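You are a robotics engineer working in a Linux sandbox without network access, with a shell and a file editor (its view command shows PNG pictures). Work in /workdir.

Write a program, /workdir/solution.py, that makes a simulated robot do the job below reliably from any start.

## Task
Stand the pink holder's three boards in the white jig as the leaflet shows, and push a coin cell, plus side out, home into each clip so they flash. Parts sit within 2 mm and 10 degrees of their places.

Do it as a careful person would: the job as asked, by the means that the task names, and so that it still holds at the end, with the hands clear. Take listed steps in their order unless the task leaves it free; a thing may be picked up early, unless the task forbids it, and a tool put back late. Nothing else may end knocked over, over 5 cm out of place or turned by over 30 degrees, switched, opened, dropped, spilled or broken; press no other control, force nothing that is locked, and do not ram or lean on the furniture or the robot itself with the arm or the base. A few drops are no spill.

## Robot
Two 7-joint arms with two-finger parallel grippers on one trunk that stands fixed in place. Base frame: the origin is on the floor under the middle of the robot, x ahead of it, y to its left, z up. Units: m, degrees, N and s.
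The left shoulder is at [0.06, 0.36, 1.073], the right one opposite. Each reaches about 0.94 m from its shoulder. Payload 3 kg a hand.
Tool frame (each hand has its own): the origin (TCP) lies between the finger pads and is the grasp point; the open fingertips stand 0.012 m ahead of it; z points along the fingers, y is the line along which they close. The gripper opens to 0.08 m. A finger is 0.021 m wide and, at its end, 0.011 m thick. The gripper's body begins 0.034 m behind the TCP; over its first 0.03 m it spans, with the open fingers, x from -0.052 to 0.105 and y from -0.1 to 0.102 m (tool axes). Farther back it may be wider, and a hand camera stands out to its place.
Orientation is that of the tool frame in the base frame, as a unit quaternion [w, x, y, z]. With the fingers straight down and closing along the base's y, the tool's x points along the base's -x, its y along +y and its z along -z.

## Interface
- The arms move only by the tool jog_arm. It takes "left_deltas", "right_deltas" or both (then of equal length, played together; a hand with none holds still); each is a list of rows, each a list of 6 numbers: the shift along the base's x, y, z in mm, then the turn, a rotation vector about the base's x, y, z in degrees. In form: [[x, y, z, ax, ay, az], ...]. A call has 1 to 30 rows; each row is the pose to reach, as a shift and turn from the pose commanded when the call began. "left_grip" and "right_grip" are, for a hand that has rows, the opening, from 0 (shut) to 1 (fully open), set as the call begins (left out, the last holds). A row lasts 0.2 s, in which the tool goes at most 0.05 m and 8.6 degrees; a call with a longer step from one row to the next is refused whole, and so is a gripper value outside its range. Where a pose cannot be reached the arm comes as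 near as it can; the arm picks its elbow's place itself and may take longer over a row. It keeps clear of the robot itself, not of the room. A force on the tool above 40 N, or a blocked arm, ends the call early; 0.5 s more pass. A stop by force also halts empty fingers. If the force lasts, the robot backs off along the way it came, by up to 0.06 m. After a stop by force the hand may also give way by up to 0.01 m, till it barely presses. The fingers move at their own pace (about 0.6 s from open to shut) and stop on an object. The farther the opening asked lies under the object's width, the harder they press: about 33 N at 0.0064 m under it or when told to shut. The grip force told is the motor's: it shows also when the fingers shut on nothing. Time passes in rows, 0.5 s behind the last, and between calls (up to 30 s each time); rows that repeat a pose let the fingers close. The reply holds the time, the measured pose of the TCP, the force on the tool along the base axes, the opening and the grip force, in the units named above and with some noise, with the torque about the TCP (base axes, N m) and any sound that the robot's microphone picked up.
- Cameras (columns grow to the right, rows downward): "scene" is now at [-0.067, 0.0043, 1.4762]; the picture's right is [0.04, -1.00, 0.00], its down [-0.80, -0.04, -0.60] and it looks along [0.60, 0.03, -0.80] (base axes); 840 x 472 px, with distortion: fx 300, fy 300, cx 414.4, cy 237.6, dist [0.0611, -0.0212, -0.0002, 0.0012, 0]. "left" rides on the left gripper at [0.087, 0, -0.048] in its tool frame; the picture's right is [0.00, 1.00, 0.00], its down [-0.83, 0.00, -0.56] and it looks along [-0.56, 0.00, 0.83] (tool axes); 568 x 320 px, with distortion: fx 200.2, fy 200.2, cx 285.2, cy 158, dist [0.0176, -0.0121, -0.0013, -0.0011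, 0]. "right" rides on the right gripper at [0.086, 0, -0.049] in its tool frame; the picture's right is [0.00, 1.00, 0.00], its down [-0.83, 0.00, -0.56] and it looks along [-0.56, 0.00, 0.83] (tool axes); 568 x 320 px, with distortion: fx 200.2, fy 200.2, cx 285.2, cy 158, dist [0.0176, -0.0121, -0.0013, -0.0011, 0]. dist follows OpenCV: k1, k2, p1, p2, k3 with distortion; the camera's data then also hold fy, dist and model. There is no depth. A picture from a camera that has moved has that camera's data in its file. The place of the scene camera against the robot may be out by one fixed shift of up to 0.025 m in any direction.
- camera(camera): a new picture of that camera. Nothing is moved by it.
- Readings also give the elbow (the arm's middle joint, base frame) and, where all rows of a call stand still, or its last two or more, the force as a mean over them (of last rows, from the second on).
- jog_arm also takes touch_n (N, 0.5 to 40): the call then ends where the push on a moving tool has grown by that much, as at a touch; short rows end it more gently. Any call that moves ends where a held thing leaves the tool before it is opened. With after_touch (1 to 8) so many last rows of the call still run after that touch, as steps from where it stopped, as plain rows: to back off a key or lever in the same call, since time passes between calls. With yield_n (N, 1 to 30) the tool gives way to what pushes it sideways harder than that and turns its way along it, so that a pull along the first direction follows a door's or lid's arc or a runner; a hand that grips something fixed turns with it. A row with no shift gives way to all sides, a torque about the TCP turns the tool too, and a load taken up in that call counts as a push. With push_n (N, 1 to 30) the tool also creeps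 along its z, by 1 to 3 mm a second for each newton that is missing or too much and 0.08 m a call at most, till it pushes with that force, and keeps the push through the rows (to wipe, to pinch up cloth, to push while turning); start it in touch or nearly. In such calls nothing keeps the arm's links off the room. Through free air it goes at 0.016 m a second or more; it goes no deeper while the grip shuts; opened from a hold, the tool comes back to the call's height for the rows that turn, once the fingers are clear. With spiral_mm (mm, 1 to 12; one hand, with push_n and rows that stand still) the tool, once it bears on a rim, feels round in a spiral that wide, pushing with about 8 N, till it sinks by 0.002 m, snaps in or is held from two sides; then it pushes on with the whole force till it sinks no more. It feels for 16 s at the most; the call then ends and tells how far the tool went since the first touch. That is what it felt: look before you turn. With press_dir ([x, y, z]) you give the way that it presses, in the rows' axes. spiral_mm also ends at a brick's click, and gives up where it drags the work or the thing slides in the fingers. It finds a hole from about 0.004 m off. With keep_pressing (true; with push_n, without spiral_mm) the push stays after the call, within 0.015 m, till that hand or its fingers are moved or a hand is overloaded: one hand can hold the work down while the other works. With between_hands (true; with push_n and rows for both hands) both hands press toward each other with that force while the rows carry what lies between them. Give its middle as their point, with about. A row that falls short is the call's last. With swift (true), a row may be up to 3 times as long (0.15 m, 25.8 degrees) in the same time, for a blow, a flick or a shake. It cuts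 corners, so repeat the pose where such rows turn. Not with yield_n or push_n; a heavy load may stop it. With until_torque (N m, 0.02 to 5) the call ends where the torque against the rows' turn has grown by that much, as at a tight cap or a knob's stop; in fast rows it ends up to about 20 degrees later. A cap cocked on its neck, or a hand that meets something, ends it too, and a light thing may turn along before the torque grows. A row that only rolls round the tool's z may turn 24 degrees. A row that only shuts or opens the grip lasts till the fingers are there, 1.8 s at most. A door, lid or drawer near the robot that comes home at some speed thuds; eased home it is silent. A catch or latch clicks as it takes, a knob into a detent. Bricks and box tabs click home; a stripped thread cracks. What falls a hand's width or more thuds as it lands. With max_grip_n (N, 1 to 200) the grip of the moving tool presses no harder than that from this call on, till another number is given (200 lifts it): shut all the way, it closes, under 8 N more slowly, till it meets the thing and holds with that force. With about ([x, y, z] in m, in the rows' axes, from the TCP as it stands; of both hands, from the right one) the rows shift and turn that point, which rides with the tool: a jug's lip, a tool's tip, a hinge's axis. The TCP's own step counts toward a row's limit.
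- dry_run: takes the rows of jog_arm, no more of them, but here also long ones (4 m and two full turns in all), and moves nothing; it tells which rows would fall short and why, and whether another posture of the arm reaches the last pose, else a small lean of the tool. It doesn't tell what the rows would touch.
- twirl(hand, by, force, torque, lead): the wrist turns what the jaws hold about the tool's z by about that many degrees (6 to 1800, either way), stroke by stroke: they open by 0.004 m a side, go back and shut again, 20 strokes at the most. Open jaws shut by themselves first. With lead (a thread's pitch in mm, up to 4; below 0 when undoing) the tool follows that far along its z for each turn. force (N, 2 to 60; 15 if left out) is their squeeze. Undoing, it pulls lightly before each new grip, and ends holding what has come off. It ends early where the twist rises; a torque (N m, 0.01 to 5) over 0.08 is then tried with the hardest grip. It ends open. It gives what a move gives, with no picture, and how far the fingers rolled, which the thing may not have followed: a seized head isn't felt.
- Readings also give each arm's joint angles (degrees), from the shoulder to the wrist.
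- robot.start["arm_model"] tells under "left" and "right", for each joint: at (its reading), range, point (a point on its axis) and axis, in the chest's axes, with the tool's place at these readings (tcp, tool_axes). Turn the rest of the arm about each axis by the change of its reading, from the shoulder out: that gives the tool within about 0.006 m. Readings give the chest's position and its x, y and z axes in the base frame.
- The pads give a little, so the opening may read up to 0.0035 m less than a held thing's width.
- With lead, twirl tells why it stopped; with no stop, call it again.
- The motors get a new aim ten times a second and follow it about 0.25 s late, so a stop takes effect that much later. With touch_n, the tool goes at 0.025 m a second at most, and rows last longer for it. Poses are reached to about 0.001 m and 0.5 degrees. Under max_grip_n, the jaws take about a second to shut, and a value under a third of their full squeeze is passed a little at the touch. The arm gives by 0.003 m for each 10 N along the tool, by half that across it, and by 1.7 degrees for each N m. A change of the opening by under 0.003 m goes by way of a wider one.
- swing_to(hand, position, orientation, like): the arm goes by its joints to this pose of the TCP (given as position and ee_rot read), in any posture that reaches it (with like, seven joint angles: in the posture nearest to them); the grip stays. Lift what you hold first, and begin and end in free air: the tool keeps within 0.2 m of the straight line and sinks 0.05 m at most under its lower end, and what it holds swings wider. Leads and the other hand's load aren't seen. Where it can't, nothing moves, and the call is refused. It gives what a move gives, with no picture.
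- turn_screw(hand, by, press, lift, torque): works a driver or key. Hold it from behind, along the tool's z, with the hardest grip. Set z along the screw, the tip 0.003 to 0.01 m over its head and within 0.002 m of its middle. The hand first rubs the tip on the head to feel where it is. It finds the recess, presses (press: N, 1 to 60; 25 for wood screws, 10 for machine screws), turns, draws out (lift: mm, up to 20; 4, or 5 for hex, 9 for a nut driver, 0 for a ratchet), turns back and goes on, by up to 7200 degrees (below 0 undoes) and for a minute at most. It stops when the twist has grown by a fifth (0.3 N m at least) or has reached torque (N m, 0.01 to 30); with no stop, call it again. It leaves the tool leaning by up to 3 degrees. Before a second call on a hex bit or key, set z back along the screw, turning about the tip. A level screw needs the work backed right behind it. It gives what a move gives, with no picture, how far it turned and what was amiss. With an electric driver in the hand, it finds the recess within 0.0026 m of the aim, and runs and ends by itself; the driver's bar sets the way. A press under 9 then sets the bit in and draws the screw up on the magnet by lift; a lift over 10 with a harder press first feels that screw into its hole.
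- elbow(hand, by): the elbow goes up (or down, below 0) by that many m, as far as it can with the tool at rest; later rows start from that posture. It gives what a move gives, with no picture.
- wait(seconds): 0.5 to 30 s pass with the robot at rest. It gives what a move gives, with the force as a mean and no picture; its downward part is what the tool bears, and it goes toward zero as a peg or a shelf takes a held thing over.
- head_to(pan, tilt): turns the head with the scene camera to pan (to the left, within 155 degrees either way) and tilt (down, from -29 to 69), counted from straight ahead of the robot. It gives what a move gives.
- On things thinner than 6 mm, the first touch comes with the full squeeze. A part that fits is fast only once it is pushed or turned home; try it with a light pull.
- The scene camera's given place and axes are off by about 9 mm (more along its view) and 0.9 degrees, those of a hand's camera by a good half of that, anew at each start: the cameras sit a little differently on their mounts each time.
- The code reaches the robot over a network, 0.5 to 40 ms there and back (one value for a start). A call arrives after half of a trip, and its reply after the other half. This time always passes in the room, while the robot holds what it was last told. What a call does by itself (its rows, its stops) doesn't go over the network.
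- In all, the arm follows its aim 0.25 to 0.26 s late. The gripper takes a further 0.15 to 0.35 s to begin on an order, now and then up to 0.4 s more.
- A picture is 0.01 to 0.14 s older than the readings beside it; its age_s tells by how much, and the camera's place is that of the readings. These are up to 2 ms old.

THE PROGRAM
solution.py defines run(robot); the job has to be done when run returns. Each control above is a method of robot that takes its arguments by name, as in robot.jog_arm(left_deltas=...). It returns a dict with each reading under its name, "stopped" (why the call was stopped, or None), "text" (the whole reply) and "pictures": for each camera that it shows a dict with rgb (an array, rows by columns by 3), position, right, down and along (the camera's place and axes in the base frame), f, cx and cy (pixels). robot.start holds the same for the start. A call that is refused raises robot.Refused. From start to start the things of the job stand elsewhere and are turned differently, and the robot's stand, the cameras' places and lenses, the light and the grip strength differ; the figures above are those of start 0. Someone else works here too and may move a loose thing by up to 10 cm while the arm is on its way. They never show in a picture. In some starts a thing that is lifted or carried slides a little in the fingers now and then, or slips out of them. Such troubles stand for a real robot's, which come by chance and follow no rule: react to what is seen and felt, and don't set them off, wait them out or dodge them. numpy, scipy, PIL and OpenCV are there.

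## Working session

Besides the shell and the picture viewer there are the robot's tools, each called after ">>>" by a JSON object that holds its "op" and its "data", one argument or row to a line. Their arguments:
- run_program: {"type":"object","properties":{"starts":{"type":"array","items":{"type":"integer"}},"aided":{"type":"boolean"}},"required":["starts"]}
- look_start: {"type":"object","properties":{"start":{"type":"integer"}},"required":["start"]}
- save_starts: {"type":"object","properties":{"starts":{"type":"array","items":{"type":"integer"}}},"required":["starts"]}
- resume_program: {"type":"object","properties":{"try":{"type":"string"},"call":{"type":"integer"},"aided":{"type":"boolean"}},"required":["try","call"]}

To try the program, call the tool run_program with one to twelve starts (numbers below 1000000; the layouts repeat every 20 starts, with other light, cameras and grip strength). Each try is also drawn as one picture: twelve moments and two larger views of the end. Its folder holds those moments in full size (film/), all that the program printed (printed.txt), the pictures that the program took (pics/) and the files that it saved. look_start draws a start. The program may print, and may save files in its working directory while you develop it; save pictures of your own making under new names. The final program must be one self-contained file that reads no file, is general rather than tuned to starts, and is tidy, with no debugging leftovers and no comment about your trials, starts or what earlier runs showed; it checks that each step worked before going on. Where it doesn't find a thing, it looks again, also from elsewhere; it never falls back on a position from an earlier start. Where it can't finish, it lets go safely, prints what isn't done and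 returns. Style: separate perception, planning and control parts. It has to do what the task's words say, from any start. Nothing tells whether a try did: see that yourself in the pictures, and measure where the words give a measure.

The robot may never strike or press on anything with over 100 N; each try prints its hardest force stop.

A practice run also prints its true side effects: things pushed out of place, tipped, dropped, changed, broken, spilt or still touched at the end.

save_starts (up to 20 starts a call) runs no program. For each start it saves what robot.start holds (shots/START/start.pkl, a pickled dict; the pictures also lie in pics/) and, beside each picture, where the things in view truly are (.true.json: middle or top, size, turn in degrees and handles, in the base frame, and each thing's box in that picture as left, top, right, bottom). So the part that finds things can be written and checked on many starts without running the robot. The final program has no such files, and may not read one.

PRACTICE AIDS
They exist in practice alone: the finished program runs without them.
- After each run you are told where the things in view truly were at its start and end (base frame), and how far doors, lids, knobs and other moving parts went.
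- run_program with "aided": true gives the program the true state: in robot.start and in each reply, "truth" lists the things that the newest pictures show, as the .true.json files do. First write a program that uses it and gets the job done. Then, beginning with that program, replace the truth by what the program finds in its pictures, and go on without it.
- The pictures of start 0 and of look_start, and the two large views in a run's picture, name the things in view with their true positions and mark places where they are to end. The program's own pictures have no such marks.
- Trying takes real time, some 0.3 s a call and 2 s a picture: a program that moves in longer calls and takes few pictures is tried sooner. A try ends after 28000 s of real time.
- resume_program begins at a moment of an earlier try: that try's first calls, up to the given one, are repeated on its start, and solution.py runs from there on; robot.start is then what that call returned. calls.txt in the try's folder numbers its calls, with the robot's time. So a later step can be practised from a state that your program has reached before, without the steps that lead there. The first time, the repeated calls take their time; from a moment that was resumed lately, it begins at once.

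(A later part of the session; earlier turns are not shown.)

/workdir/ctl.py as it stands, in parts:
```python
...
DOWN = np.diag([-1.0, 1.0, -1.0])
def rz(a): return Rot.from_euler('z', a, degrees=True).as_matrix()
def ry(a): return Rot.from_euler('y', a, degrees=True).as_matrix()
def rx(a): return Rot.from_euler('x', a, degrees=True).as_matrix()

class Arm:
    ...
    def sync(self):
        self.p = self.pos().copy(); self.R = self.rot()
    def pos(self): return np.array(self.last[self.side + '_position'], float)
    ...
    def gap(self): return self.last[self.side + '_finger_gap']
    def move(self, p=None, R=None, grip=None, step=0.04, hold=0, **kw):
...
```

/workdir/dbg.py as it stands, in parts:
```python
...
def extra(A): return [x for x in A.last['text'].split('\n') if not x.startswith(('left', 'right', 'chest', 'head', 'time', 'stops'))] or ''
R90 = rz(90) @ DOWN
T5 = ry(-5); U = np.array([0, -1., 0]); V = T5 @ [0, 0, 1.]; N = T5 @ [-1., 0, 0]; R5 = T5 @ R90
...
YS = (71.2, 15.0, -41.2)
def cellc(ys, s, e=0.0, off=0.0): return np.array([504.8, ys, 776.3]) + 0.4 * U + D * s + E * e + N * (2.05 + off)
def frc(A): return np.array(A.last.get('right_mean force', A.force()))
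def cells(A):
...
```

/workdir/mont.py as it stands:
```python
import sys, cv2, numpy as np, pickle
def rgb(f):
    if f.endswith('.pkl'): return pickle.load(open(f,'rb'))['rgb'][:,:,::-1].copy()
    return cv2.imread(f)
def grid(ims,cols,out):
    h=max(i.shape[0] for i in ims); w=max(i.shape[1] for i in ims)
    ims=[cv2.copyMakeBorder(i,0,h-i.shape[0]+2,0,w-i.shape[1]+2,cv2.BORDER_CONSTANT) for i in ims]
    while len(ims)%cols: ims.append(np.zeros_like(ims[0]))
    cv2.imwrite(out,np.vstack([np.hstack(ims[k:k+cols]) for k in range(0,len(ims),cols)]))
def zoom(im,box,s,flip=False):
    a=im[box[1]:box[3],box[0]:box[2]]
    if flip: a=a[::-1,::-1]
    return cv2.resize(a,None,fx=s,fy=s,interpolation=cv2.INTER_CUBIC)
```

>>> {"op": "resume_program", "data": {
  "try": "033_start0",
  "call": 112,
  "aided": true
}}

```text
start 0: the program ran to its end; ended at 394 s after 31 calls; force stops 0; side effects: try board3 is still touched; picture: runs/034_start0/film.png
truly, at the start (base frame, m): flasher board middle [0.41, -0.02, 0.768], turned 0.0 degrees; fresh coin cell middle [0.41, 0.13, 0.768], turned -90.0 degrees; flasher board middle [0.41, -0.06, 0.768], turned -180.0 degrees; fresh coin cell middle [0.41, 0.085, 0.768], turned -90.0 degrees; flasher board middle [0.41, -0.1, 0.768], turned 0.0 degrees; fresh coin cell middle [0.41, 0.04, 0.768], turned -90.0 degrees; leaflet middle [0.671, 0.015, 0.883], turned -90.0 degrees; strip of 14 circuit boards middle [0.822, 0.264, 0.753], turned -93.0 degrees; strip of 13 circuit boards middle [0.816, 0.333, 0.777], turned 74.0 degrees; strip of 11 circuit boards middle [0.795, 0.368, 0.774], turned 87.0 degrees; strip of 13 circuit boards middle [0.837, 0.304, 0.765], turned -94.0 degrees; strip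 of 13 circuit boards middle [0.835, 0.293, 0.759], turned 88.0 degrees; strip of 14 circuit boards middle [0.829, 0.34, 0.766], turned -91.0 degrees; strip of 14 circuit boards middle [0.843, 0.3, 0.753], turned -92.0 degrees; strip of 14 circuit boards middle [0.84, 0.335, 0.759], turned 91.0 degrees; strip of 14 circuit boards middle [0.821, 0.369, 0.762], turned 94.0 degrees
truly, at the end (base frame, m): flasher board middle [0.503, 0.071, 0.776], turned -90.0 degrees; fresh coin cell middle [0.501, 0.064, 0.784], turned -93.0 degrees; flasher board middle [0.503, 0.015, 0.776], turned -90.0 degrees; fresh coin cell middle [0.502, 0.015, 0.776], turned -93.0 degrees; flasher board middle [0.5, -0.006, 0.805], turned -89.0 degrees; fresh coin cell middle [0.5, -0.008, 0.806], turned -90.0 degrees; leaflet middle [0.671, 0.015, 0.883], turned -90.0 degrees; plug charger middle [0.615, 0.585, 0.762], turned 105.0 degrees; parts tray middle [0.86, -0.06, 0.767], turned 87.0 degrees; strip of 14 circuit boards middle [0.822, 0.264, 0.753], turned -93.0 degrees
 push [4.14, 0.16, -2.76] [29.9  0.2  0.5] M [-0.01, -0.02, 0.18] rot [-0.3 -0.3  0.5] 
 push [4.07, 0.23, -2.76] [30.1  0.9  0.5] M [-0.04, 0.01, 0.19] rot [-0.2 -0.4  0.4] 
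 push [4.07, 0.23, -2.76] [30.3  1.8  0.5] M [-0.02, 0.01, 0.18] rot [-0.2 -0.4  0.4] 
 push [4.0, 0.3, -2.76] [30.1  1.7  0.6] M [-0.03, 0.03, 0.15] rot [-0.2 -0.4  0.4] 
 push [3.99, 0.3, -2.86] [30.1  1.9  0.7] M [-0.01, 0.03, 0.14] rot [-0.2 -0.4  0.4] 
 push [3.93, 0.37, -2.86] [30.   1.9  0.8] M [-0.03, 0.04, 0.2] rot [-0.2 -0.2  0.4] 
 push [3.86, 0.44, -2.86] [30.1  2.1  1. ] M [0.01, 0.01, 0.2] rot [-0.3 -0.4  0.5] 
 push [3.86, 0.44, -2.86] [30.3  2.3  1. ] M [-0.03, 0.06, 0.21] rot [-0.3 -0.2  0.4] 
      [('b', [503, 71, 776], 95), (71.2, [10.5, 0.5, 1.1]), ('b', [503, 15, 776], 95), (15.0, [9.6, -0.0, 1.2]), ('b', [495, -61, 802], 95), (-41.2, [36.8, 2.3, 6.3])]
near [3.11, 1.79, 2.53] [15.9  2.4  3.3] M [-0.03, -0.0, 0.06] rot [ 0.2  0.4 -0.4] 
 yield [-2.15, 5.78, 4.53] [28.9  1.2  1.7] M [-0.01, -0.14, -0.02] rot [-0.7 -3.2 -0. ] 
 yield [-3.23, 5.73, 5.51] [29.7 -0.1  2.2] M [0.01, -0.16, -0.0] rot [-0.8 -6.6  0.1] 
 yield [-3.78, 5.63, 5.85] [29.7 -0.3  3.8] M [-0.03, -0.09, -0.03] rot [-1.3 -9.5 -0.1] 
 yield [-3.92, 5.5, 5.97] [29.4 -0.   5. ] M [-0.02, -0.1, 0.02] rot [ -1.5 -12.   -0.4] 
 yield [-4.45, 5.68, 6.39] [29.1 -0.3  6.5] M [-0.03, -0.12, -0.02] rot [ -2.3 -14.8  -0.4] 
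 yield [-4.8, 6.04, 6.19] [29.  -0.1  7.4] M [-0.0, -0.14, 0.01] rot [ -3.1 -15.8   0. ] 
 yield [-4.94, 6.18, 6.19] [29.2 -0.1  7.5] M [-0.07, -0.05, -0.0] rot [ -3.4 -16.2   0.6] 
 yield [-5.0, 6.4, 6.28] [28.9  0.7  7.7] M [-0.0, -0.17, 0.02] rot [ -3.8 -16.9   0.9] 
 yield [-5.07, 6.47, 6.18] [28.9  0.4  8.1] M [-0.01, -0.09, -0.02] rot [ -4.1 -17.2   1.1] 
 yield [-5.28, 6.55, 6.19] [28.4  0.7  9.2] M [0.03, -0.11, 0.04] rot [ -4.4 -17.5   1. ] 
 yield [-5.42, 6.7, 6.19] [28.5  1.   9.2] M [-0.02, -0.06, 0.02] rot [ -4.4 -17.8   1.6] 
 yield [-5.42, 6.83, 6.08] [28.5  1.4  9.2] M [-0.04, -0.05, 0.03] rot [ -4.4 -18.    1.6] 
 yield [-5.48, 6.91, 6.18] [28.5  1.3  9.1] M [-0.02, -0.05, 0.0] rot [ -4.6 -18.3   2. ] 
 yield [-5.61, 7.06, 6.28] [28.4  1.2  9.5] M [-0.02, -0.13, 0.01] rot [ -4.6 -20.1   2.2] 
      [('b', [503, 71, 776], 95), (71.2, [10.5, 0.5, 1.1]), ('b', [503, 15, 776], 95), (15.0, [-0.3, 0.3, 0.8]), ('b', [500, -6, 805], 95), (15.0, [37.4, 3.9, 0.1])]
```

```bash
cd /workdir && ls runs/034_start0/pics runs/030_start0/pics | head -30; python3 - <<'E'
from mont import *
import glob
a=sorted(glob.glob('runs/034_start0/pics/*right.png'))[-2:]+sorted(glob.glob('runs/030_start0/pics/*right.png'))[-1:]
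print(a)
grid([zoom(rgb(f),(215,170,355,320),5,True) for f in a],3,'tmp/a.png')
E
```

```text
runs/030_start0/pics:
165_right.json
165_right.png

runs/034_start0/pics:
160_right.json
160_right.png
185_right.json
185_right.png
['runs/034_start0/pics/160_right.png', 'runs/034_start0/pics/185_right.png', 'runs/030_start0/pics/165_right.png']
```

View /workdir/tmp/a.png

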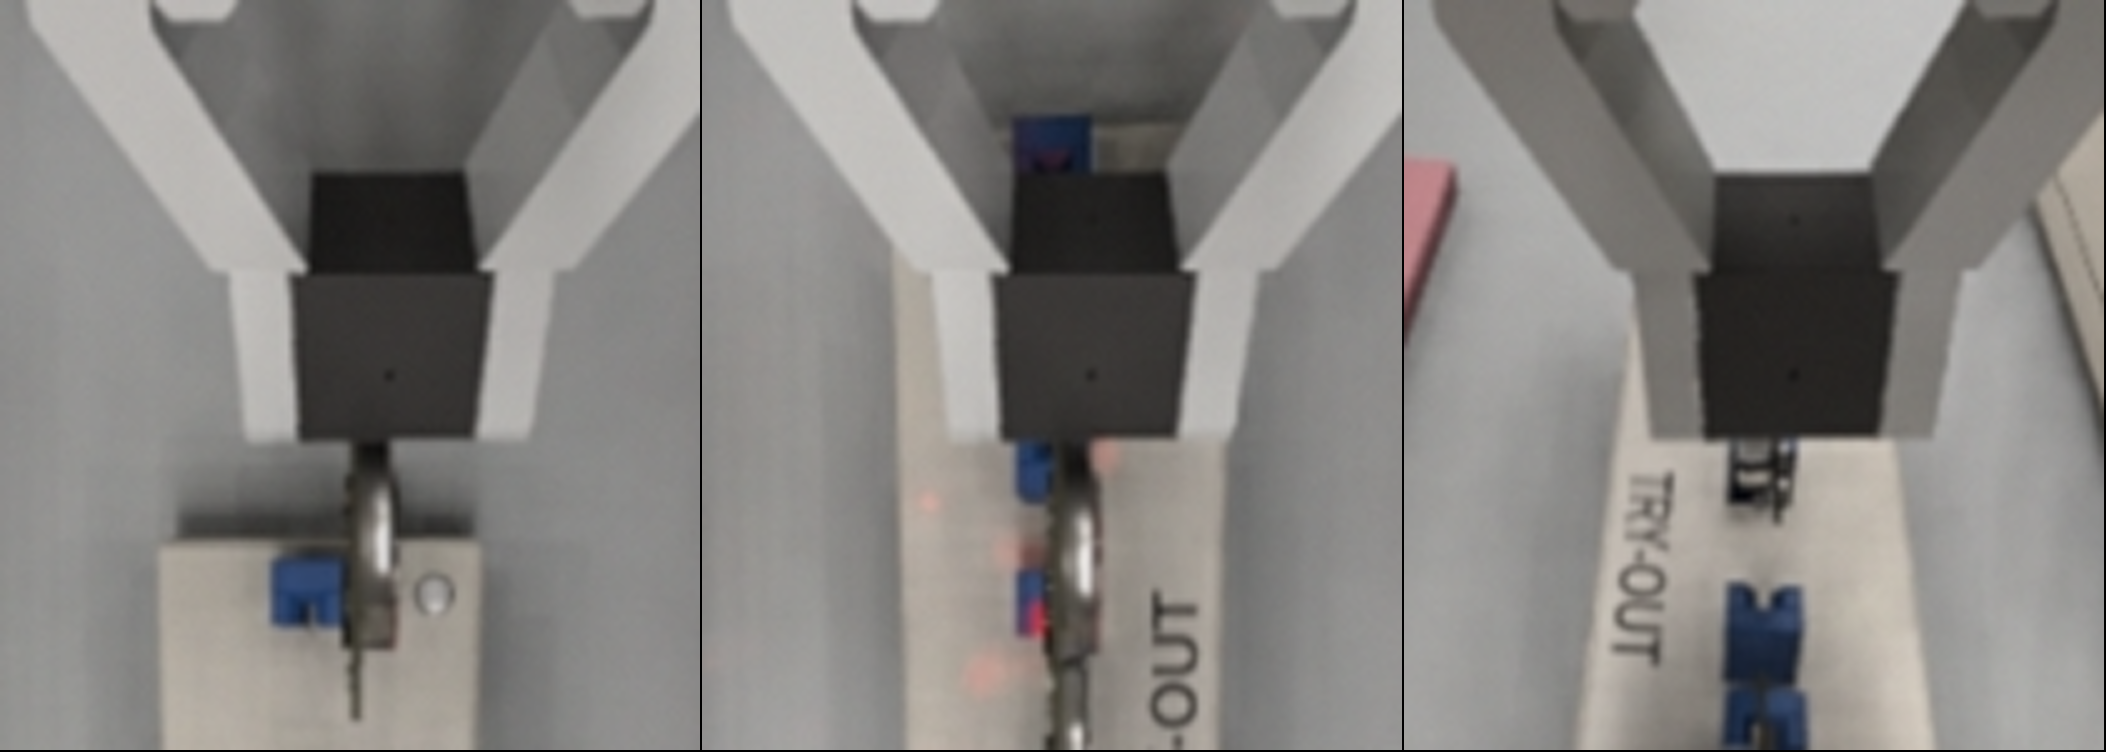

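```bash
cd /workdir && cat ctl.py dbg.py > solution.py; cat >> solution.py <<'E'
def run(robot):
    A = Arm(robot, 'right')
    A.move([0.47, 0.0, 0.90]); A.move(R=DOWN)
    Rm = rz(-90) @ DOWN
    A.move(R=Rm)
    for ys, tilt, lx, noff in [(YS[2], 43, -8.0, 4.0), (YS[1], 43, -8.0, 1.0), (YS[0], 43, 4.0, 4.0)]:
        R = T5 @ rx(tilt) @ Rm
        def tcp(s): return (cellc(ys, s + 10) + N * noff - R @ np.array([lx, 0, 11.8])) / 1000
        def rep(tag): print(tag, np.round(BB @ (A.pos() - tcp(0)) * 1000, 2).tolist(), BB @ frc(A), 'M', np.round(BB @ A.last['right_moment'], 2).tolist(), extra(A))
        A.move(tcp(50), R, hold=1)
        A.move(tcp(14), step=0.005, hold=2)
        for s in (11, 10, 9, 8, 7, 6, 5, 4):
            A.move(tcp(s), step=0.0003, hold=3); rep('  s%d' % s)
        A.move(hold=28); rep('  held')
        A.move(tcp(20), R, step=0.002); A.move(tcp(50)); cells(A)
E
```

```text
(no output)
```

>>> {"op": "resume_program", "data": {
  "try": "031_start0",
  "call": 88,
  "aided": true
}}

```text
start 0: the program ran to its end; ended at 250 s after 45 calls; force stops 0; side effects: none; picture: runs/035_start0/film.png
truly, at the start (base frame, m): flasher board middle [0.41, -0.02, 0.768], turned 0.0 degrees; fresh coin cell middle [0.41, 0.13, 0.768], turned -90.0 degrees; flasher board middle [0.41, -0.06, 0.768], turned -180.0 degrees; fresh coin cell middle [0.41, 0.085, 0.768], turned -90.0 degrees; flasher board middle [0.41, -0.1, 0.768], turned 0.0 degrees; fresh coin cell middle [0.41, 0.04, 0.768], turned -90.0 degrees; leaflet middle [0.671, 0.015, 0.883], turned -90.0 degrees; strip of 14 circuit boards middle [0.822, 0.264, 0.753], turned -93.0 degrees; strip of 13 circuit boards middle [0.816, 0.333, 0.777], turned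 74.0 degrees; strip of 11 circuit boards middle [0.795, 0.368, 0.774], turned 87.0 degrees; strip of 13 circuit boards middle [0.837, 0.304, 0.765], turned -94.0 degrees; strip of 13 circuit boards middle [0.835, 0.293, 0.759], turned 88.0 degrees; strip of 14 circuit boards middle [0.829, 0.34, 0.766], turned -91.0 degrees; strip of 14 circuit boards middle [0.843, 0.3, 0.753], turned -92.0 degrees; strip of 14 circuit boards middle [0.84, 0.335, 0.759], turned 91.0 degrees; strip of 14 circuit boards middle [0.821, 0.369, 0.762], turned 94.0 degrees
truly, at the end (base frame, m): flasher board middle [0.503, 0.071, 0.776], turned -90.0 degrees; fresh coin cell middle [0.501, 0.064, 0.783], turned -93.0 degrees; flasher board middle [0.503, 0.016, 0.776], turned -90.0 degrees; flasher board middle [0.503, -0.04, 0.776], turned -90.0 degrees; leaflet middle [0.671, 0.015, 0.883], turned -90.0 degrees; plug charger middle [0.615, 0.585, 0.762], turned 105.0 degrees; parts tray middle [0.86, -0.06, 0.767], turned 87.0 degrees; strip of 14 circuit boards middle [0.822, 0.264, 0.753], turned -93.0 degrees; strip of 13 circuit boards middle [0.835, 0.293, 0.759], turned 88.0 degrees; strip of 13 circuit boards middle [0.837, 0.304, 0.765], turned -94.0 degrees
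  s11 [11.48, 1.29, 0.4] [0.1 0.5 0.2] M [-0.02, -0.03, 0.0] 
  s10 [9.99, 1.13, 0.41] [ 0.1  0.  -0.1] M [-0.01, -0.02, -0.01] 
  s9 [9.75, 0.64, 0.35] [ 1.   0.7 -0.1] M [0.03, 0.01, -0.01] 
  s8 [9.5, 0.95, -0.46] [ 3.9 -0.2  0.5] M [-0.03, -0.0, 0.02] 
  s7 [9.36, 1.23, -0.56] [ 5.2 -0.9  0.4] M [0.02, 0.0, 0.07] 
  s6 [9.21, 1.09, -0.65] [ 6.8 -0.   1.1] M [-0.04, -0.01, 0.05] 
  s5 [9.09, 0.98, -1.34] [9.1 1.3 0.7] M [-0.03, 0.0, 0.04] 
  s4 [8.94, 1.12, -1.53] [10.2  0.6  0.4] M [0.01, -0.0, 0.11] 
  held [8.87, 0.91, -1.42] [10.3  0.4  0.2] M [-0.02, -0.05, 0.14] 
      [('b', [503, 71, 776], 95), (71.2, [10.5, 0.5, 1.1]), ('b', [503, 15, 776], 95), (15.0, [9.6, -0.0, 1.2]), ('b', [503, -40, 776], 95), (-41.2, [9.4, 0.0, 0.2])]
  s11 [11.34, 1.3, -0.0] [ 0.1 -0.1 -0. ] M [-0.01, 0.05, -0.02] 
  s10 [10.82, 0.68, -0.03] [-0.2  0.1 -0. ] M [0.04, -0.04, -0.06] 
  s9 [10.2, 1.33, -0.13] [ 0.2 -0.  -0.2] M [0.01, 0.01, -0.01] 
  s8 [9.56, 1.01, 0.03] [3.2 0.4 0. ] M [0.03, -0.02, -0.0] 
  s7 [9.56, 1.01, 0.03] [ 3.5  0.3 -0.1] M [0.01, -0.01, 0.01] 
  s6 [9.25, 0.86, -0.25] [7.  0.3 0.1] M [0.01, 0.01, 0.09] 
  s5 [9.21, 1.09, -1.06] [ 9.1 -0.1  0.6] M [0.01, 0.03, 0.1] 
  s4 [9.04, 0.93, -1.44] [11.9 -0.4  1.1] M [-0.03, 0.02, 0.13] 
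  held [8.96, 0.86, -1.53] [11.8 -0.3  0.7] M [-0.01, 0.04, 0.09] 
      [('b', [503, 71, 776], 95), (71.2, [10.5, 0.5, 1.1]), ('b', [503, 16, 776], 95), (15.0, [9.6, -0.1, 0.2]), ('b', [503, -40, 776], 95)]
  s11 [12.08, 1.82, -0.26] [ 0.4  0.1 -0. ] M [0.02, 0.06, 0.0] 
  s10 [10.74, 1.94, -0.28] [-0.2  0.1  0. ] M [-0.0, -0.02, -0.02] 
  s9 [10.08, 1.19, -0.09] [ 0.2  0.1 -0.1] M [0.02, 0.01, 0.01] 
  s8 [9.48, 1.72, -0.99] [ 3.1 -0.2  0.4] M [-0.01, -0.03, 0.04] 
  s7 [9.41, 1.65, -0.98] [ 4.  -0.3  0.2] M [0.03, -0.05, -0.02] 
  s6 [9.11, 1.65, -1.16] [ 6.7 -0.2  0.5] M [-0.02, -0.06, 0.01] 
  s5 [8.96, 1.64, -1.35] [7.7 0.1 0.3] M [-0.02, -0.02, -0.04] 
  s4 [8.93, 1.61, -1.85] [10.3  0.3  1.1] M [-0.0, -0.06, -0.04] 
  held [8.79, 1.48, -1.73] [10.3 -0.1  0.5] M [-0.0, -0.01, -0.01] 
      [('b', [503, 71, 776], 95), (71.2, [9.8, -0.2, 1.2]), ('b', [503, 16, 776], 95), ('b', [503, -40, 776], 95)]
```

```bash
cd /workdir && cat ctl.py dbg.py > solution.py; cat >> solution.py <<'E'
def run(robot):
    A = Arm(robot, 'right')
    A.move([0.47, 0.0, 0.90]); A.move(R=DOWN)
    Rm = rz(-90) @ DOWN
    A.move(R=Rm)
    for ys, tilt, lx, noff, F in [(YS[2], 43, -8.0, 6.5, 30), (YS[1], 43, -8.0, 1.7, 30), (YS[0], 43, -8.0, -6.5, 30)]:
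        R = T5 @ rx(tilt) @ Rm
        def tcp(s): return (cellc(ys, s + 10) + N * noff - R @ np.array([lx, 0, 11.8])) / 1000
        def sen(): return BB @ (A.pos() - tcp(0)) * 1000
        def rep(tag): print(tag, np.round(sen(), 2).tolist(), BB @ frc(A), A.gap(), extra(A))
        A.move(tcp(50), R, hold=1)
        A.move(tcp(14), step=0.005, hold=2)
        A.move(tcp(9), step=0.001, hold=2); rep('touch')
        for k in range(20):
            A.last = robot.jog_arm(right_deltas=[[0.] * 6] * 30, push_n=F, keep_pressing=True); rep(' push')
            if sen()[0] < 5.5: break
        A.sync(); A.move(tcp(20), R, step=0.002); A.move(tcp(50)); cells(A)
E
```

```text
(no output)
```

>>> {"op": "resume_program", "data": {
  "try": "031_start0",
  "call": 88,
  "aided": true
}}

```text
start 0: the program ran to its end; ended at 241 s after 29 calls; force stops 0; side effects: try cell1 is still touched; picture: runs/036_start0/film.png
truly, at the start (base frame, m): flasher board middle [0.41, -0.02, 0.768], turned 0.0 degrees; fresh coin cell middle [0.41, 0.13, 0.768], turned -90.0 degrees; flasher board middle [0.41, -0.06, 0.768], turned -180.0 degrees; fresh coin cell middle [0.41, 0.085, 0.768], turned -90.0 degrees; flasher board middle [0.41, -0.1, 0.768], turned 0.0 degrees; fresh coin cell middle [0.41, 0.04, 0.768], turned -90.0 degrees; leaflet middle [0.671, 0.015, 0.883], turned -90.0 degrees; strip of 14 circuit boards middle [0.822, 0.264, 0.753], turned -93.0 degrees; strip of 13 circuit boards middle [0.816, 0.333, 0.777], turned 74.0 degrees; strip of 11 circuit boards middle [0.795, 0.368, 0.774], turned 87.0 degrees; strip of 13 circuit boards middle [0.837, 0.304, 0.765], turned -94.0 degrees; strip of 13 circuit boards middle [0.835,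 0.293, 0.759], turned 88.0 degrees; strip of 14 circuit boards middle [0.829, 0.34, 0.766], turned -91.0 degrees; strip of 14 circuit boards middle [0.843, 0.3, 0.753], turned -92.0 degrees; strip of 14 circuit boards middle [0.84, 0.335, 0.759], turned 91.0 degrees; strip of 14 circuit boards middle [0.821, 0.369, 0.762], turned 94.0 degrees
truly, at the end (base frame, m): flasher board middle [0.5, 0.048, 0.799], turned -87.0 degrees; fresh coin cell middle [0.499, 0.042, 0.805], turned -89.0 degrees; flasher board middle [0.503, 0.015, 0.776], turned -90.0 degrees; leaflet middle [0.671, 0.015, 0.883], turned -90.0 degrees; plug charger middle [0.615, 0.585, 0.762], turned 105.0 degrees; parts tray middle [0.86, -0.06, 0.767], turned 87.0 degrees; strip of 14 circuit boards middle [0.822, 0.264, 0.753], turned -93.0 degrees; strip of 13 circuit boards middle [0.835, 0.293, 0.759], turned 88.0 degrees; strip of 13 circuit boards middle [0.837, 0.304, 0.765], turned -94.0 degrees; strip of 13 circuit boards middle [0.816, 0.333, 0.777], turned 74.0 degrees; strip of 14 circuit boards middle [0.843, 0.3, 0.753], turned -92.0 degrees; strip of 11 circuit boards middle [0.795, 0.368, 0.774], turned 87.0 degrees
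touch [9.4, 1.26, -0.26] [ 2.2  0.  -0.1] 0.0 
 push [6.77, 0.87, -2.37] [28.7  4.5  3.8] 0.0 
 push [6.47, 0.72, -2.55] [30.1  3.9  2.3] 0.0 
 push [6.38, 0.64, -2.74] [30.1  3.4  1.5] 0.0 
 push [5.18, 0.34, -3.75] [29.6  3.4  1. ] 0.0 
      [('b', [503, 71, 776], 95), (71.2, [10.5, 0.5, 1.1]), ('b', [503, 15, 776], 95), (15.0, [9.6, -0.0, 1.2]), ('b', [503, -40, 776], 95), (-41.2, [9.4, 0.0, 0.2])]
touch [6.4, -0.02, 1.6] [27.   1.7  3.6] 0.0 
 push [7.09, -0.2, 1.36] [29.9  0.8  3.5] 0.0 
 push [5.72, -0.25, 1.05] [29.7  1.3  2.6] 0.0 
 push [0.8, -0.05, 0.45] [29.1  2.1  2.1] 0.0 
      [('b', [503, 71, 776], 95), (71.2, [10.5, 0.5, 1.1]), ('b', [503, 15, 776], 95), (15.0, [1.8, -0.5, 0.7]), ('b', [503, -40, 776], 95), (-41.2, [9.4, 0.0, 0.2])]
touch [6.25, 0.52, 1.24] [23.7  1.   2.8] 0.0 
 push [2.99, 2.4, 0.14] [29.4  3.2  3.4] 0.0 
      [('b', [500, 48, 799], 93), (71.2, [40.9, -1.2, 1.2]), ('b', [503, 15, 776], 95), ('b', [503, -40, 776], 95)]
```

```bash
cd /workdir && cat >> dbg.py <<'E'
def watch(robot, ys):
    r = robot.camera(camera='left'); out = []
    for t in r['truth']:
        c = np.array(t['centre']) * 1000
        if abs(c[1] - ys) < 22 and c[0] > 450:
            if t['name'] == 'fresh coin cell': out.append(('c', np.round(BB @ (c - cellc(ys, 0)), 1).tolist(), t['tilt']))
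            if t['name'] == 'flasher board': out.append(('b', [round(x) for x in c], t['tilt']))
    return out
E
cat ctl.py dbg.py > solution.py; cat >> solution.py <<'E'
def run(robot):
    A = Arm(robot, 'right'); L = Arm(robot, 'left')
    A.move([0.47, -0.05, 0.90]); A.move(R=DOWN)
    L.move([0.40, 0.33, 0.90], rz(-60) @ DOWN); L.move([0.42, 0.27, 0.83], rz(-70) @ ry(-20) @ DOWN)
    print(watch(robot, YS[2]))
    for ys, tilt, edge, F in [(YS[2], 20, 0.8, 30), (YS[1], 20, -2.0, 30), (YS[0], 15, 0.8, 20)]:
        R = T5 @ rx(tilt) @ DOWN
        def tcp(s): return (cellc(ys, s) - R[:, 2] * (10 + 11.8) + N * (edge - 1.6 + 10.5)) / 1000
        def sen(): return BB @ (A.pos() - tcp(0)) * 1000
        def rep(tag): print(tag, np.round(sen(), 2).tolist(), BB @ frc(A), extra(A), watch(robot, ys))
        A.move(tcp(50), R, hold=1)
        A.move(tcp(14), step=0.005, hold=2)
        A.move(tcp(9), step=0.001, hold=2); rep('touch')
        for k in range(18):
            f = BB @ frc(A); e = sen()
            A.move(A.p - D * np.clip((F - f[0]) / 2300, -0.003, 0.006) - N * np.clip(e[2] * 0.0007, -0.001, 0.001), step=0.001, hold=20); rep(' push')
            if sen()[0] < 3: break
        A.move(A.p + D * 0.03, step=0.002); A.move(tcp(50)); print(watch(robot, ys))
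E
```

```text
(no output)
```

>>> {"op": "resume_program", "data": {
  "try": "031_start0",
  "call": 88,
  "aided": true
}}

```text
start 0: the program ran to its end; ended at 456 s after 134 calls; force stops 0; side effects: none; picture: runs/037_start0/film.png
truly, at the start (base frame, m): flasher board middle [0.41, -0.02, 0.768], turned 0.0 degrees; fresh coin cell middle [0.41, 0.13, 0.768], turned -90.0 degrees; flasher board middle [0.41, -0.06, 0.768], turned -180.0 degrees; fresh coin cell middle [0.41, 0.085, 0.768], turned -90.0 degrees; flasher board middle [0.41, -0.1, 0.768], turned 0.0 degrees; fresh coin cell middle [0.41, 0.04, 0.768], turned -90.0 degrees; leaflet middle [0.671, 0.015, 0.883], turned -90.0 degrees; strip of 14 circuit boards middle [0.822, 0.264, 0.753], turned -93.0 degrees; strip of 13 circuit boards middle [0.816, 0.333, 0.777], turned 74.0 degrees; strip of 11 circuit boards middle [0.795, 0.368, 0.774], turned 87.0 degrees; strip of 13 circuit boards middle [0.837, 0.304, 0.765], turned -94.0 degrees; strip of 13 circuit boards middle [0.835, 0.293, 0.759], turned 88.0 degrees; strip of 14 circuit boards middle [0.829, 0.34, 0.766], turned -91.0 degrees; strip of 14 circuit boards middle [0.843, 0.3, 0.753], turned -92.0 degrees; strip of 14 circuit boards middle [0.84, 0.335, 0.759], turned 91.0 degrees; strip of 14 circuit boards middle [0.821, 0.369, 0.762], turned 94.0 degrees
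truly, at the end (base frame, m): flasher board middle [0.503, 0.071, 0.776], turned -90.0 degrees; fresh coin cell middle [0.502, 0.065, 0.783], turned -93.0 degrees; flasher board middle [0.503, 0.015, 0.776], turned -90.0 degrees; fresh coin cell middle [0.502, 0.01, 0.783], turned -92.0 degrees; flasher board middle [0.503, -0.041, 0.776], turned -90.0 degrees; fresh coin cell middle [0.502, -0.046, 0.783], turned -92.0 degrees; leaflet middle [0.671, 0.015, 0.883], turned -90.0 degrees; plug charger middle [0.615, 0.585, 0.762], turned 105.0 degrees; strip of 11 circuit boards middle [0.795, 0.368, 0.774], turned 87.0 degrees; strip of 13 circuit boards middle [0.816, 0.333, 0.777], turned 74.0 degrees; strip of 14 circuit boards middle [0.822, 0.264, 0.753], turned -93.0 degrees; strip of 14 circuit boards middle [0.821, 0.369, 0.762], turned 94.0 degrees; strip of 14 circuit boards middle [0.829, 0.34, 0.766], turned -91.0 degrees; strip of 13 circuit boards middle [0.835, 0.293, 0.759], turned 88.0 degrees; strip of 13 circuit boards middle [0.837, 0.304, 0.765], turned -94.0 degrees; strip of 9 circuit boards middle [0.78, 0.484, 0.753], turned 100.0 degrees
 [4.6, 5.46, -0.12] [27.7  8.3 -2. ]  [('b', [503, 16, 775], 95), ('c', [6.8, 1.4, 0.2], 96)]
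 push [4.23, 5.25, -0.28] [32.4  8.1  0.6]  [('b', [503, 16, 775], 95), ('c', [6.8, 1.4, 0.2], 96)]
 push [3.83, 5.56, -0.08] [27.6  8.4 -1.7]  [('b', [503, 16, 775], 95), ('c', [6.8, 1.4, 0.2], 96)]
 push [3.33, 5.78, -0.16] [30.5  9.5  0.4]  [('b', [503, 16, 775], 95), ('c', [6.8, 1.4, 0.2], 96)]
 push [3.27, 5.72, -0.05] [27.9  8.  -1.9]  [('b', [503, 16, 775], 95), ('c', [6.8, 1.4, 0.2], 96)]
[('b', [503, 15, 776], 95), ('c', [8.2, 1.4, 0.2], 96)]
touch [9.4, 1.17, -0.01] [ 0.3  0.4 -0.1]  [('b', [503, 71, 776], 95), ('c', [9.8, -0.2, 1.2], 97)]
 push [8.02, 2.48, -1.4] [12.1  0.9  0.6]  [('b', [504, 72, 776], 93), ('c', [9.0, 0.5, 0.2], 95)]
 push [7.43, 3.03, -2.0] [18.6  2.5  0.6]  [('b', [504, 72, 776], 92), ('c', [8.3, 1.2, 0.2], 93)]
 push [7.23, 3.38, -1.01] [20.2  3.4  0.8]  [('b', [503, 72, 776], 94), ('c', [8.3, 1.2, 0.2], 95)]
 push [7.03, 3.61, -0.81] [19.6  4.   0.6]  [('b', [503, 72, 776], 94), ('c', [8.3, 1.2, 0.2], 95)]
 push [6.77, 3.5, -0.48] [18.   4.3  0. ]  [('b', [503, 72, 775], 95), ('c', [8.3, 1.2, 0.2], 96)]
 push [6.23, 4.09, -0.38] [19.2  3.8 -0.3]  [('b', [503, 72, 775], 95), ('c', [8.3, 1.2, 0.2], 96)]
 push [5.96, 4.39, -0.28] [18.6  3.5 -2.1]  [('b', [503, 72, 775], 95), ('c', [8.3, 1.2, 0.2], 97)]
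 push [5.66, 4.24, -0.46] [20.7  4.4 -1.9]  [('b', [503, 72, 775], 95), ('c', [8.3, 1.2, 0.2], 96)]
 push [5.66, 4.24, -0.46] [18.9  5.5 -2.3]  [('b', [503, 72, 775], 95), ('c', [8.3, 1.2, 0.2], 96)]
 push [5.59, 4.18, -0.45] [18.8  5.5 -2.3]  [('b', [503, 72, 775], 95), ('c', [8.3, 1.2, 0.2], 96)]
 push [5.45, 4.19, -0.34] [21.6  5.3 -3.6]  [('b', [503, 72, 775], 95), ('c', [8.3, 1.2, 0.2], 97)]
 push [5.45, 4.19, -0.34] [17.9  5.5 -4.5]  [('b', [503, 72, 775], 95), ('c', [8.3, 1.2, 0.2], 97)]
 push [5.24, 4.26, -0.33] [21.4  5.5 -3.7]  [('b', [503, 72, 775], 95), ('c', [8.3, 1.2, 0.2], 97)]
 push [5.18, 4.21, -0.12] [16.8  5.5 -6.7]  [('b', [503, 72, 775], 95), ('c', [8.4, 1.3, 1.2], 97)]
 push [4.97, 4.28, -0.21] [21.4  5.4 -4. ]  [('b', [503, 72, 775], 95), ('c', [7.6, 0.5, 0.2], 96)]
 push [5.05, 4.63, -0.24] [20.9  5.6 -4.2]  [('b', [503, 72, 775], 95), ('c', [6.9, 1.3, 0.2], 96)]
 push [4.28, 5.01, 0.89] [16.4  6.2 -5.9]  [('b', [503, 72, 775], 95), ('c', [6.9, 1.3, 0.2], 96)]
 push [3.87, 5.31, 0.9] [20.   7.  -2.4]  [('b', [503, 72, 775], 95), ('c', [6.9, 1.3, 0.2], 96)]
[('b', [503, 71, 776], 95), ('c', [9.0, 0.5, 0.2], 96)]
```

```bash
cd /workdir && head -42 runs/037_start0/printed.txt
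```

```text
[('b', [503, -40, 776], 95), ('c', [9.4, 0.0, 0.2], 96)]
touch [9.78, 0.58, 0.05] [ 0.2  0.  -0.1]  [('b', [503, -40, 776], 95), ('c', [9.4, 0.0, 0.2], 95)]
 push [8.51, 1.59, -0.43] [12.   1.3  0.3]  [('b', [503, -40, 776], 94), ('c', [9.4, 0.0, 0.2], 94)]
 push [7.58, 1.95, -2.0] [25.2  1.7  1. ]  [('b', [504, -40, 776], 90), ('c', [8.7, 0.7, -0.8], 90)]
 push [7.12, 2.89, -1.92] [30.6  3.3  2.6]  [('b', [504, -40, 776], 90), ('c', [8.7, 0.7, -0.8], 91)]
 push [6.86, 3.19, -1.72] [28.5  4.2  0.5]  [('b', [504, -40, 776], 91), ('c', [8.7, 0.7, -0.8], 91)]
 push [6.33, 3.52, -0.2] [27.1  4.9  0.9]  [('b', [503, -40, 775], 94), ('c', [8.1, 1.5, 0.2], 95)]
 push [6.07, 3.82, -0.0] [30.6  4.9  0.7]  [('b', [503, -40, 775], 94), ('c', [8.1, 1.5, 0.2], 95)]
 push [6.05, 3.67, -0.2] [29.5  6.3  1.1]  [('b', [503, -40, 775], 93), ('c', [8.1, 1.5, 0.2], 94)]
 push [5.8, 3.85, 0.31] [29.3  6.3  1.3]  [('b', [503, -40, 775], 95), ('c', [8.1, 1.5, 0.2], 95)]
 push [5.81, 4.13, 0.29] [28.8  6.5  1.3]  [('b', [503, -40, 775], 95), ('c', [8.1, 1.5, 0.2], 96)]
 push [5.55, 4.02, -0.49] [31.1  7.4  1.4]  [('b', [503, -40, 775], 94), ('c', [7.3, 0.8, 0.2], 94)]
 push [5.44, 4.2, 0.01] [29.3  6.1  1.1]  [('b', [503, -40, 775], 95), ('c', [7.3, 0.8, 0.2], 95)]
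 push [5.25, 4.42, 0.11] [29.1  6.5  1.3]  [('b', [503, -40, 775], 95), ('c', [6.7, 1.6, 0.2], 95)]
 push [4.83, 4.58, 0.23] [30.2  7.6  0.4]  [('b', [503, -40, 775], 95), ('c', [6.7, 1.6, 0.2], 96)]
 push [4.69, 4.59, 0.24] [29.8  7.6  0.3]  [('b', [503, -40, 775], 95), ('c', [6.7, 1.6, 0.2], 96)]
 push [4.94, 4.55, -0.28] [28.5  7.3  1.1]  [('b', [503, -40, 775], 94), ('c', [6.7, 1.6, 0.2], 95)]
 push [4.55, 4.59, 0.25] [30.6  7.5  1.2]  [('b', [503, -40, 775], 95), ('c', [6.7, 1.6, 0.2], 96)]
 push [4.35, 4.81, 0.25] [30.   7.9  1.1]  [('b', [503, -40, 775], 95), ('c', [6.7, 1.6, 0.2], 95)]
 push [4.44, 4.76, -0.56] [29.8  8.5  1.3]  [('b', [503, -40, 775], 94), ('c', [6.7, 1.6, 0.2], 94)]
[('b', [503, -41, 776], 95), ('c', [8.1, 1.5, 0.2], 96)]
touch [9.57, 1.48, 0.0] [ 0.2 -0.3  0.1]  [('b', [503, 16, 776], 95), ('c', [9.6, -0.0, 1.2], 97)]
 push [8.28, 1.78, -1.44] [12.5  1.2  0.5]  [('b', [504, 16, 776], 93), ('c', [9.6, -0.1, 0.2], 93)]
 push [7.48, 2.26, -1.02] [24.6  2.2  1. ]  [('b', [504, 16, 776], 93), ('c', [8.9, 0.6, 0.2], 94)]
 push [7.0, 3.32, -1.35] [29.8  3.4  1.2]  [('b', [504, 16, 775], 92), ('c', [8.9, 0.6, 0.2], 94)]
 push [6.67, 3.56, -1.14] [31.   4.7  1.1]  [('b', [504, 16, 775], 93), ('c', [8.2, 1.4, 0.2], 94)]
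 push [6.42, 3.87, 0.36] [28.7  5.7  0.3]  [('b', [503, 16, 775], 95), ('c', [8.3, 1.4, 1.2], 97)]
 push [6.33, 4.34, -0.16] [30.   6.   1.2]  [('b', [503, 16, 775], 95), ('c', [8.2, 1.4, 0.2], 96)]
 push [6.18, 4.2, -0.15] [29.7  5.9  1.2]  [('b', [503, 16, 775], 95), ('c', [8.2, 1.4, 0.2], 96)]
 push [6.12, 4.56, -0.16] [29.   6.2  1. ]  [('b', [503, 16, 775], 95), ('c', [8.2, 1.4, 0.2], 96)]
 push [5.99, 4.7, -0.16] [28.2  6.3  0.7]  [('b', [503, 16, 775], 95), ('c', [8.2, 1.4, 0.2], 96)]
 push [5.64, 4.93, -0.15] [30.5  7.   0.4]  [('b', [503, 16, 775], 95), ('c', [6.8, 1.4, 0.2], 96)]
 push [5.37, 5.08, -0.15] [29.8  7.3  0.1]  [('b', [503, 16, 775], 95), ('c', [6.8, 1.4, 0.2], 96)]
 push [5.01, 5.3, -0.24] [29.1  7.5  0.2]  [('b', [503, 16, 775], 95), ('c', [6.8, 1.4, 0.2], 96)]
 push [4.87, 5.3, -0.23] [28.6  7.6 -0.1]  [('b', [503, 16, 775], 95), ('c', [6.8, 1.4, 0.2], 96)]
 push [4.6, 5.46, -0.12] [27.7  8.3 -2. ]  [('b', [503, 16, 775], 95), ('c', [6.8, 1.4, 0.2], 96)]
 push [4.23, 5.25, -0.28] [32.4  8.1  0.6]  [('b', [503, 16, 775], 95), ('c', [6.8, 1.4, 0.2], 96)]
 push [3.83, 5.56, -0.08] [27.6  8.4 -1.7]  [('b', [503, 16, 775], 95), ('c', [6.8, 1.4, 0.2], 96)]
 push [3.33, 5.78, -0.16] [30.5  9.5  0.4]  [('b', [503, 16, 775], 95), ('c', [6.8, 1.4, 0.2], 96)]
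 push [3.27, 5.72, -0.05] [27.9  8.  -1.9]  [('b', [503, 16, 775], 95), ('c', [6.8, 1.4, 0.2], 96)]
[('b', [503, 15, 776], 95), ('c', [8.2, 1.4, 0.2], 96)]
touch [9.4, 1.17, -0.01] [ 0.3  0.4 -0.1]  [('b', [503, 71, 776], 95), ('c', [9.8, -0.2, 1.2], 97)]
```

```bash
cd /workdir && cat ctl.py dbg.py > solution.py; cat >> solution.py <<'E'
def run(robot):
    A = Arm(robot, 'right'); L = Arm(robot, 'left')
    L.move([0.40, 0.36, 0.90], rz(-60) @ DOWN); L.move([0.42, 0.30, 0.83], rz(-70) @ ry(-20) @ DOWN)
    def at(ys, s, off, ee=0.3): return (cellc(ys, s, ee, off) + V * 17) / 1000
    def pick(y):
        A.move([0.41, y, 0.82], R90, grip=0.15)
        A.move([0.41, y, 0.785], step=0.01, hold=1)
        A.move(grip=0.0, hold=4)
        A.move([0.41, y, 0.825], step=0.01)
    def insert(ys):
        A.move(at(ys, 40, 3), R5)
        A.move(at(ys, 21, 3), step=0.005, hold=1)
        A.move(at(ys, 21, -0.2), hold=1)
        A.move(at(ys, 13, -0.2), step=0.001, hold=2)
        A.move(grip=0.1, hold=4)
        A.move(A.p + V * 0.025, step=0.005)
    pick(0.13); insert(YS[0]); pick(0.085)
    ys = YS[0]
    A.move(at(ys, 45, 1, 0), R5); A.move(at(ys, 32, 1, -0.5), step=0.005, hold=1)
    for s in (30, 29, 28, 27, 26, 24, 22, 20, 19):
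        A.move(at(ys, s, 1, -0.5), step=0.0005, hold=2, touch_n=0.7)
        print(' pusher', s, BB @ (A.pos() - at(ys, 20, 0, 0)) * 1000, BB @ frc(A), watch(robot, ys))
    A.move(at(ys, 45, 1, 0)); insert(YS[1])
    # the empty right board as pusher
    A.move([0.504, YS[2] / 1000, 0.82], R90, grip=0.2)
    A.move([0.504, YS[2] / 1000, 0.788], step=0.01, hold=1); A.move(grip=0.0, hold=4)
    A.move([0.504, YS[2] / 1000, 0.83], step=0.01); print(watch(robot, YS[2]))
    ys = YS[1]
    def bd(s): return (cellc(ys, s + 10) + U * 16.4 + V * (10.5 + 11.7 - 0.6) + N * 1.3) / 1000
    A.move(bd(25), R5); A.move(bd(12), step=0.005, hold=1)
    for s in (10, 9, 8, 7, 6, 4, 2, 0, -1):
        A.move(bd(s), step=0.0005, hold=2)
        print(' board', s, BB @ (A.pos() - bd(0)) * 1000, BB @ frc(A), watch(robot, ys))
    A.move(bd(25)); print(watch(robot, ys))
E
```

```text
(no output)
```

>>> {"op": "resume_program", "data": {
  "try": "013_start0",
  "call": 36,
  "aided": true
}}

```text
start 0: the program ran to its end; ended at 144 s after 70 calls; force stops 0; side effects: try board3 is still touched; picture: runs/038_start0/film.png
truly, at the start (base frame, m): flasher board middle [0.41, -0.02, 0.768], turned 0.0 degrees; fresh coin cell middle [0.41, 0.13, 0.768], turned -90.0 degrees; flasher board middle [0.41, -0.06, 0.768], turned -180.0 degrees; fresh coin cell middle [0.41, 0.085, 0.768], turned -90.0 degrees; flasher board middle [0.41, -0.1, 0.768], turned 0.0 degrees; fresh coin cell middle [0.41, 0.04, 0.768], turned -90.0 degrees; leaflet middle [0.671, 0.015, 0.883], turned -90.0 degrees; strip of 14 circuit boards middle [0.822, 0.264, 0.753], turned -93.0 degrees; strip of 13 circuit boards middle [0.816, 0.333, 0.777], turned 74.0 degrees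; strip of 11 circuit boards middle [0.795, 0.368, 0.774], turned 87.0 degrees; strip of 13 circuit boards middle [0.837, 0.304, 0.765], turned -94.0 degrees; strip of 13 circuit boards middle [0.835, 0.293, 0.759], turned 88.0 degrees; strip of 14 circuit boards middle [0.829, 0.34, 0.766], turned -91.0 degrees; strip of 14 circuit boards middle [0.843, 0.3, 0.753], turned -92.0 degrees; strip of 14 circuit boards middle [0.84, 0.335, 0.759], turned 91.0 degrees; strip of 14 circuit boards middle [0.821, 0.369, 0.762], turned 94.0 degrees
truly, at the end (base frame, m): flasher board middle [0.503, 0.072, 0.776], turned -90.0 degrees; fresh coin cell middle [0.502, 0.071, 0.776], turned -90.0 degrees; flasher board middle [0.503, 0.015, 0.776], turned -90.0 degrees; fresh coin cell middle [0.502, 0.013, 0.778], turned -91.0 degrees; flasher board middle [0.498, -0.026, 0.812], turned -90.0 degrees; fresh coin cell middle [0.41, 0.04, 0.768], turned -90.0 degrees; leaflet middle [0.671, 0.015, 0.883], turned -90.0 degrees; strip of 11 circuit boards middle [0.795, 0.368, 0.774], turned 87.0 degrees; strip of 13 circuit boards middle [0.816, 0.333, 0.777], turned 74.0 degrees; strip of 14 circuit boards middle [0.822, 0.264, 0.753], turned -93.0 degrees; strip of 14 circuit boards middle [0.821, 0.369, 0.762], turned 94.0 degrees; strip of 14 circuit boards middle [0.829, 0.34, 0.766], turned -91.0 degrees; strip of 14 circuit boards middle [0.823, 0.399, 0.767], turned -82.0 degrees; strip of 13 circuit boards middle [0.835, 0.293, 0.759], turned 88.0 degrees; strip of 13 circuit boards middle [0.837, 0.304, 0.765], turned -94.0 degrees; strip of 14 circuit boards middle [0.84, 0.335, 0.759], turned 91.0 degrees
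 pusher 30 [10.5  0.   1.6] [-0.   0.2  0.1] [('b', [503, 72, 776], 95), ('c', [9.8, -0.2, 1.2], 97), ('c', [30.4, -0.1, 1.8], 96)]
 pusher 29 [8.9 0.2 1.6] [-0.2  0.  -0.1] [('b', [503, 72, 776], 95), ('c', [8.3, -0.2, 0.2], 97), ('c', [28.2, -0.8, 2.0], 96)]
 pusher 28 [ 8.3 -0.6  1.8] [-0.3  0.1 -0.1] [('b', [503, 71, 776], 95), ('c', [8.3, -0.2, 0.2], 96), ('c', [27.5, -1.4, 2.1], 96)]
 pusher 27 [7.9 0.1 1.9] [ 0.4 -0.5 -0.6] [('b', [503, 72, 776], 95), ('c', [6.9, -0.2, 0.3], 96), ('c', [26.8, -0.7, 2.1], 96)]
 pusher 26 [ 6.7 -0.6  0.9] [ 0.  -0.2  0.1] [('b', [503, 71, 776], 95), ('c', [6.1, -0.8, 0.4], 96), ('c', [25.3, -0.7, 1.2], 96)]
 pusher 24 [ 4.6 -0.   1.5] [ 0.1  0.1 -0. ] [('b', [503, 72, 776], 95), ('c', [4.1, -0.0, 0.5], 96), ('c', [23.9, -0.7, 1.3], 96)]
 pusher 22 [ 2.2 -0.5  1.8] [-0.4 -0.1 -0. ] [('b', [503, 71, 776], 95), ('c', [1.2, 0.1, 0.7], 95), ('c', [21.8, -1.3, 1.5], 96)]
 pusher 20 [ 0.1 -0.   2.1] [0.2 0.  0.2] [('b', [503, 72, 776], 95), ('c', [-0.2, 0.1, 0.8], 95), ('c', [19.7, -0.5, 1.5], 96)]
stopped stopped in row 3 (right hand): the force on the tool changed by as much as was asked; the commanded pose now lies on the row's line, as far along as the tool got
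 pusher 19 [-0.3 -0.1  1.7] [ 0.5 -0.1  0.1] [('b', [503, 72, 776], 95), ('c', [-0.2, 0.1, 0.8], 95), ('c', [19.0, -1.2, 1.6], 96)]
[('b', [504, -43, 819], 90)]
 board 10 [ 9.3 -0.4  0.5] [-0.1 -0.6  0.3] [('b', [503, 15, 776], 95), ('c', [9.6, -0.1, 0.2], 97)]
 board 9 [8.9 0.4 0.5] [-0.5  0.1  0.1] [('b', [503, 15, 776], 95), ('c', [9.6, -0.1, 0.2], 97)]
 board 8 [ 8.2 -0.3  0.7] [ 0.1  0.1 -0.1] [('b', [503, 15, 776], 95), ('c', [9.6, -0.1, 0.2], 96)]
 board 7 [ 6.8 -0.3  0.7] [ 0.  -0.1  0.1] [('b', [503, 15, 776], 95), ('c', [8.2, -0.1, 0.2], 96)]
 board 6 [ 6.  -0.1  0.2] [-0.4 -0.3 -0.2] [('b', [503, 15, 776], 95), ('c', [6.7, -0.0, 0.3], 96)]
 board 4 [3.8 0.3 0.5] [ 0.1 -0.   0.1] [('b', [503, 15, 776], 95), ('c', [5.3, 0.0, 0.4], 95)]
 board 2 [1.8 0.2 0.3] [ 1.1  0.4 -0. ] [('b', [503, 16, 776], 95), ('c', [3.9, 0.1, 0.5], 96)]
 board 0 [ 1.2  0.6 -0.9] [2.8 0.9 0.1] [('b', [504, 16, 776], 92), ('c', [2.4, 0.1, -0.4], 92)]
 board -1 [ 0.4  1.  -0.1] [4.5 1.4 0.1] [('b', [504, 16, 776], 93), ('c', [2.4, 0.1, -0.4], 93)]
[('b', [503, 15, 776], 95), ('c', [2.5, 0.2, 0.6], 95)]
```

```bash
cd /workdir && cat >> dbg.py <<'E'
def at(ys, s, off, ee=0.3, up=17): return (cellc(ys, s, ee, off) + V * up) / 1000
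def pick(A, y, z=0.785):
    A.move([0.41, y, 0.82], R90, grip=0.15)
    A.move([0.41, y, z], step=0.01, hold=1)
    A.move(grip=0.0, hold=4)
    A.move([0.41, y, 0.825], step=0.01)
def insert(A, ys):
    A.move(at(ys, 40, 3), R5)
    A.move(at(ys, 21, 3), step=0.005, hold=1)
    A.move(at(ys, 21, -0.2), hold=1)
    A.move(at(ys, 13, -0.2), step=0.001, hold=2)
    A.move(grip=0.1, hold=4)
    A.move(A.p + V * 0.025, step=0.005)
E
cat ctl.py dbg.py > solution.py; cat >> solution.py <<'E'
def run(robot):
    A = Arm(robot, 'right'); L = Arm(robot, 'left')
    L.move([0.40, 0.36, 0.90], rz(-60) @ DOWN); L.move([0.42, 0.30, 0.83], rz(-70) @ ry(-20) @ DOWN)
    pick(A, 0.13); insert(A, YS[0]); pick(A, 0.085); insert(A, YS[1]); pick(A, 0.04, 0.778)
    ys = YS[0]
    A.move(at(ys, 45, 1, 0, 10), R5); A.move(at(ys, 32, 1, -0.3, 10), step=0.005, hold=1)
    A.move(at(ys, 25.3, 1, -0.3, 10), step=0.0005, hold=2); print(BB @ frc(A), watch(robot, ys))
    A.move(at(ys, 45, 1, 0, 10))
    def pu(ys, s, noff): return (cellc(ys, s + 10) + N * noff + U * 10.3 + V * 11.8) / 1000
    ys = YS[1]
    A.move(pu(ys, 25, 5)); A.move(pu(ys, 12, 5), step=0.005, hold=1)
    for s in (10, 9, 8, 7, 6, 5):
        A.move(pu(ys, s, 5), step=0.0005, hold=2); print(' holding', s, BB @ (A.pos() - pu(ys, 0, 5)) * 1000, BB @ frc(A), watch(robot, ys))
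    A.move(pu(ys, 25, 5))
    insert(A, YS[2]) if False else None
    A.move([0.41, 0.04, 0.825], R90); A.move([0.41, 0.04, 0.779], step=0.005, hold=1); A.move(grip=0.15, hold=3); A.move([0.41, 0.04, 0.825])
    ys = YS[0]
    A.move(pu(ys, 25, 10.5), R5, grip=0.0)
    for noff in (2.0,):
        A.move(pu(ys, 25, noff)); A.move(pu(ys, 8, noff), step=0.005, hold=1)
        for s in (6, 5, 4, 3, 2, 1):
            A.move(pu(ys, s, noff) + V * max(0, 4.8 - s) * 0.00073 - U * max(0, 4.8 - s) * 0.001, step=0.0005, hold=2); print(' deep', s, BB @ (A.pos() - pu(ys, 0, noff)) * 1000, BB @ frc(A), watch(robot, ys))
    A.move(pu(ys, 25, 2)); print(watch(robot, ys))
E
```

```text
(no output)
```

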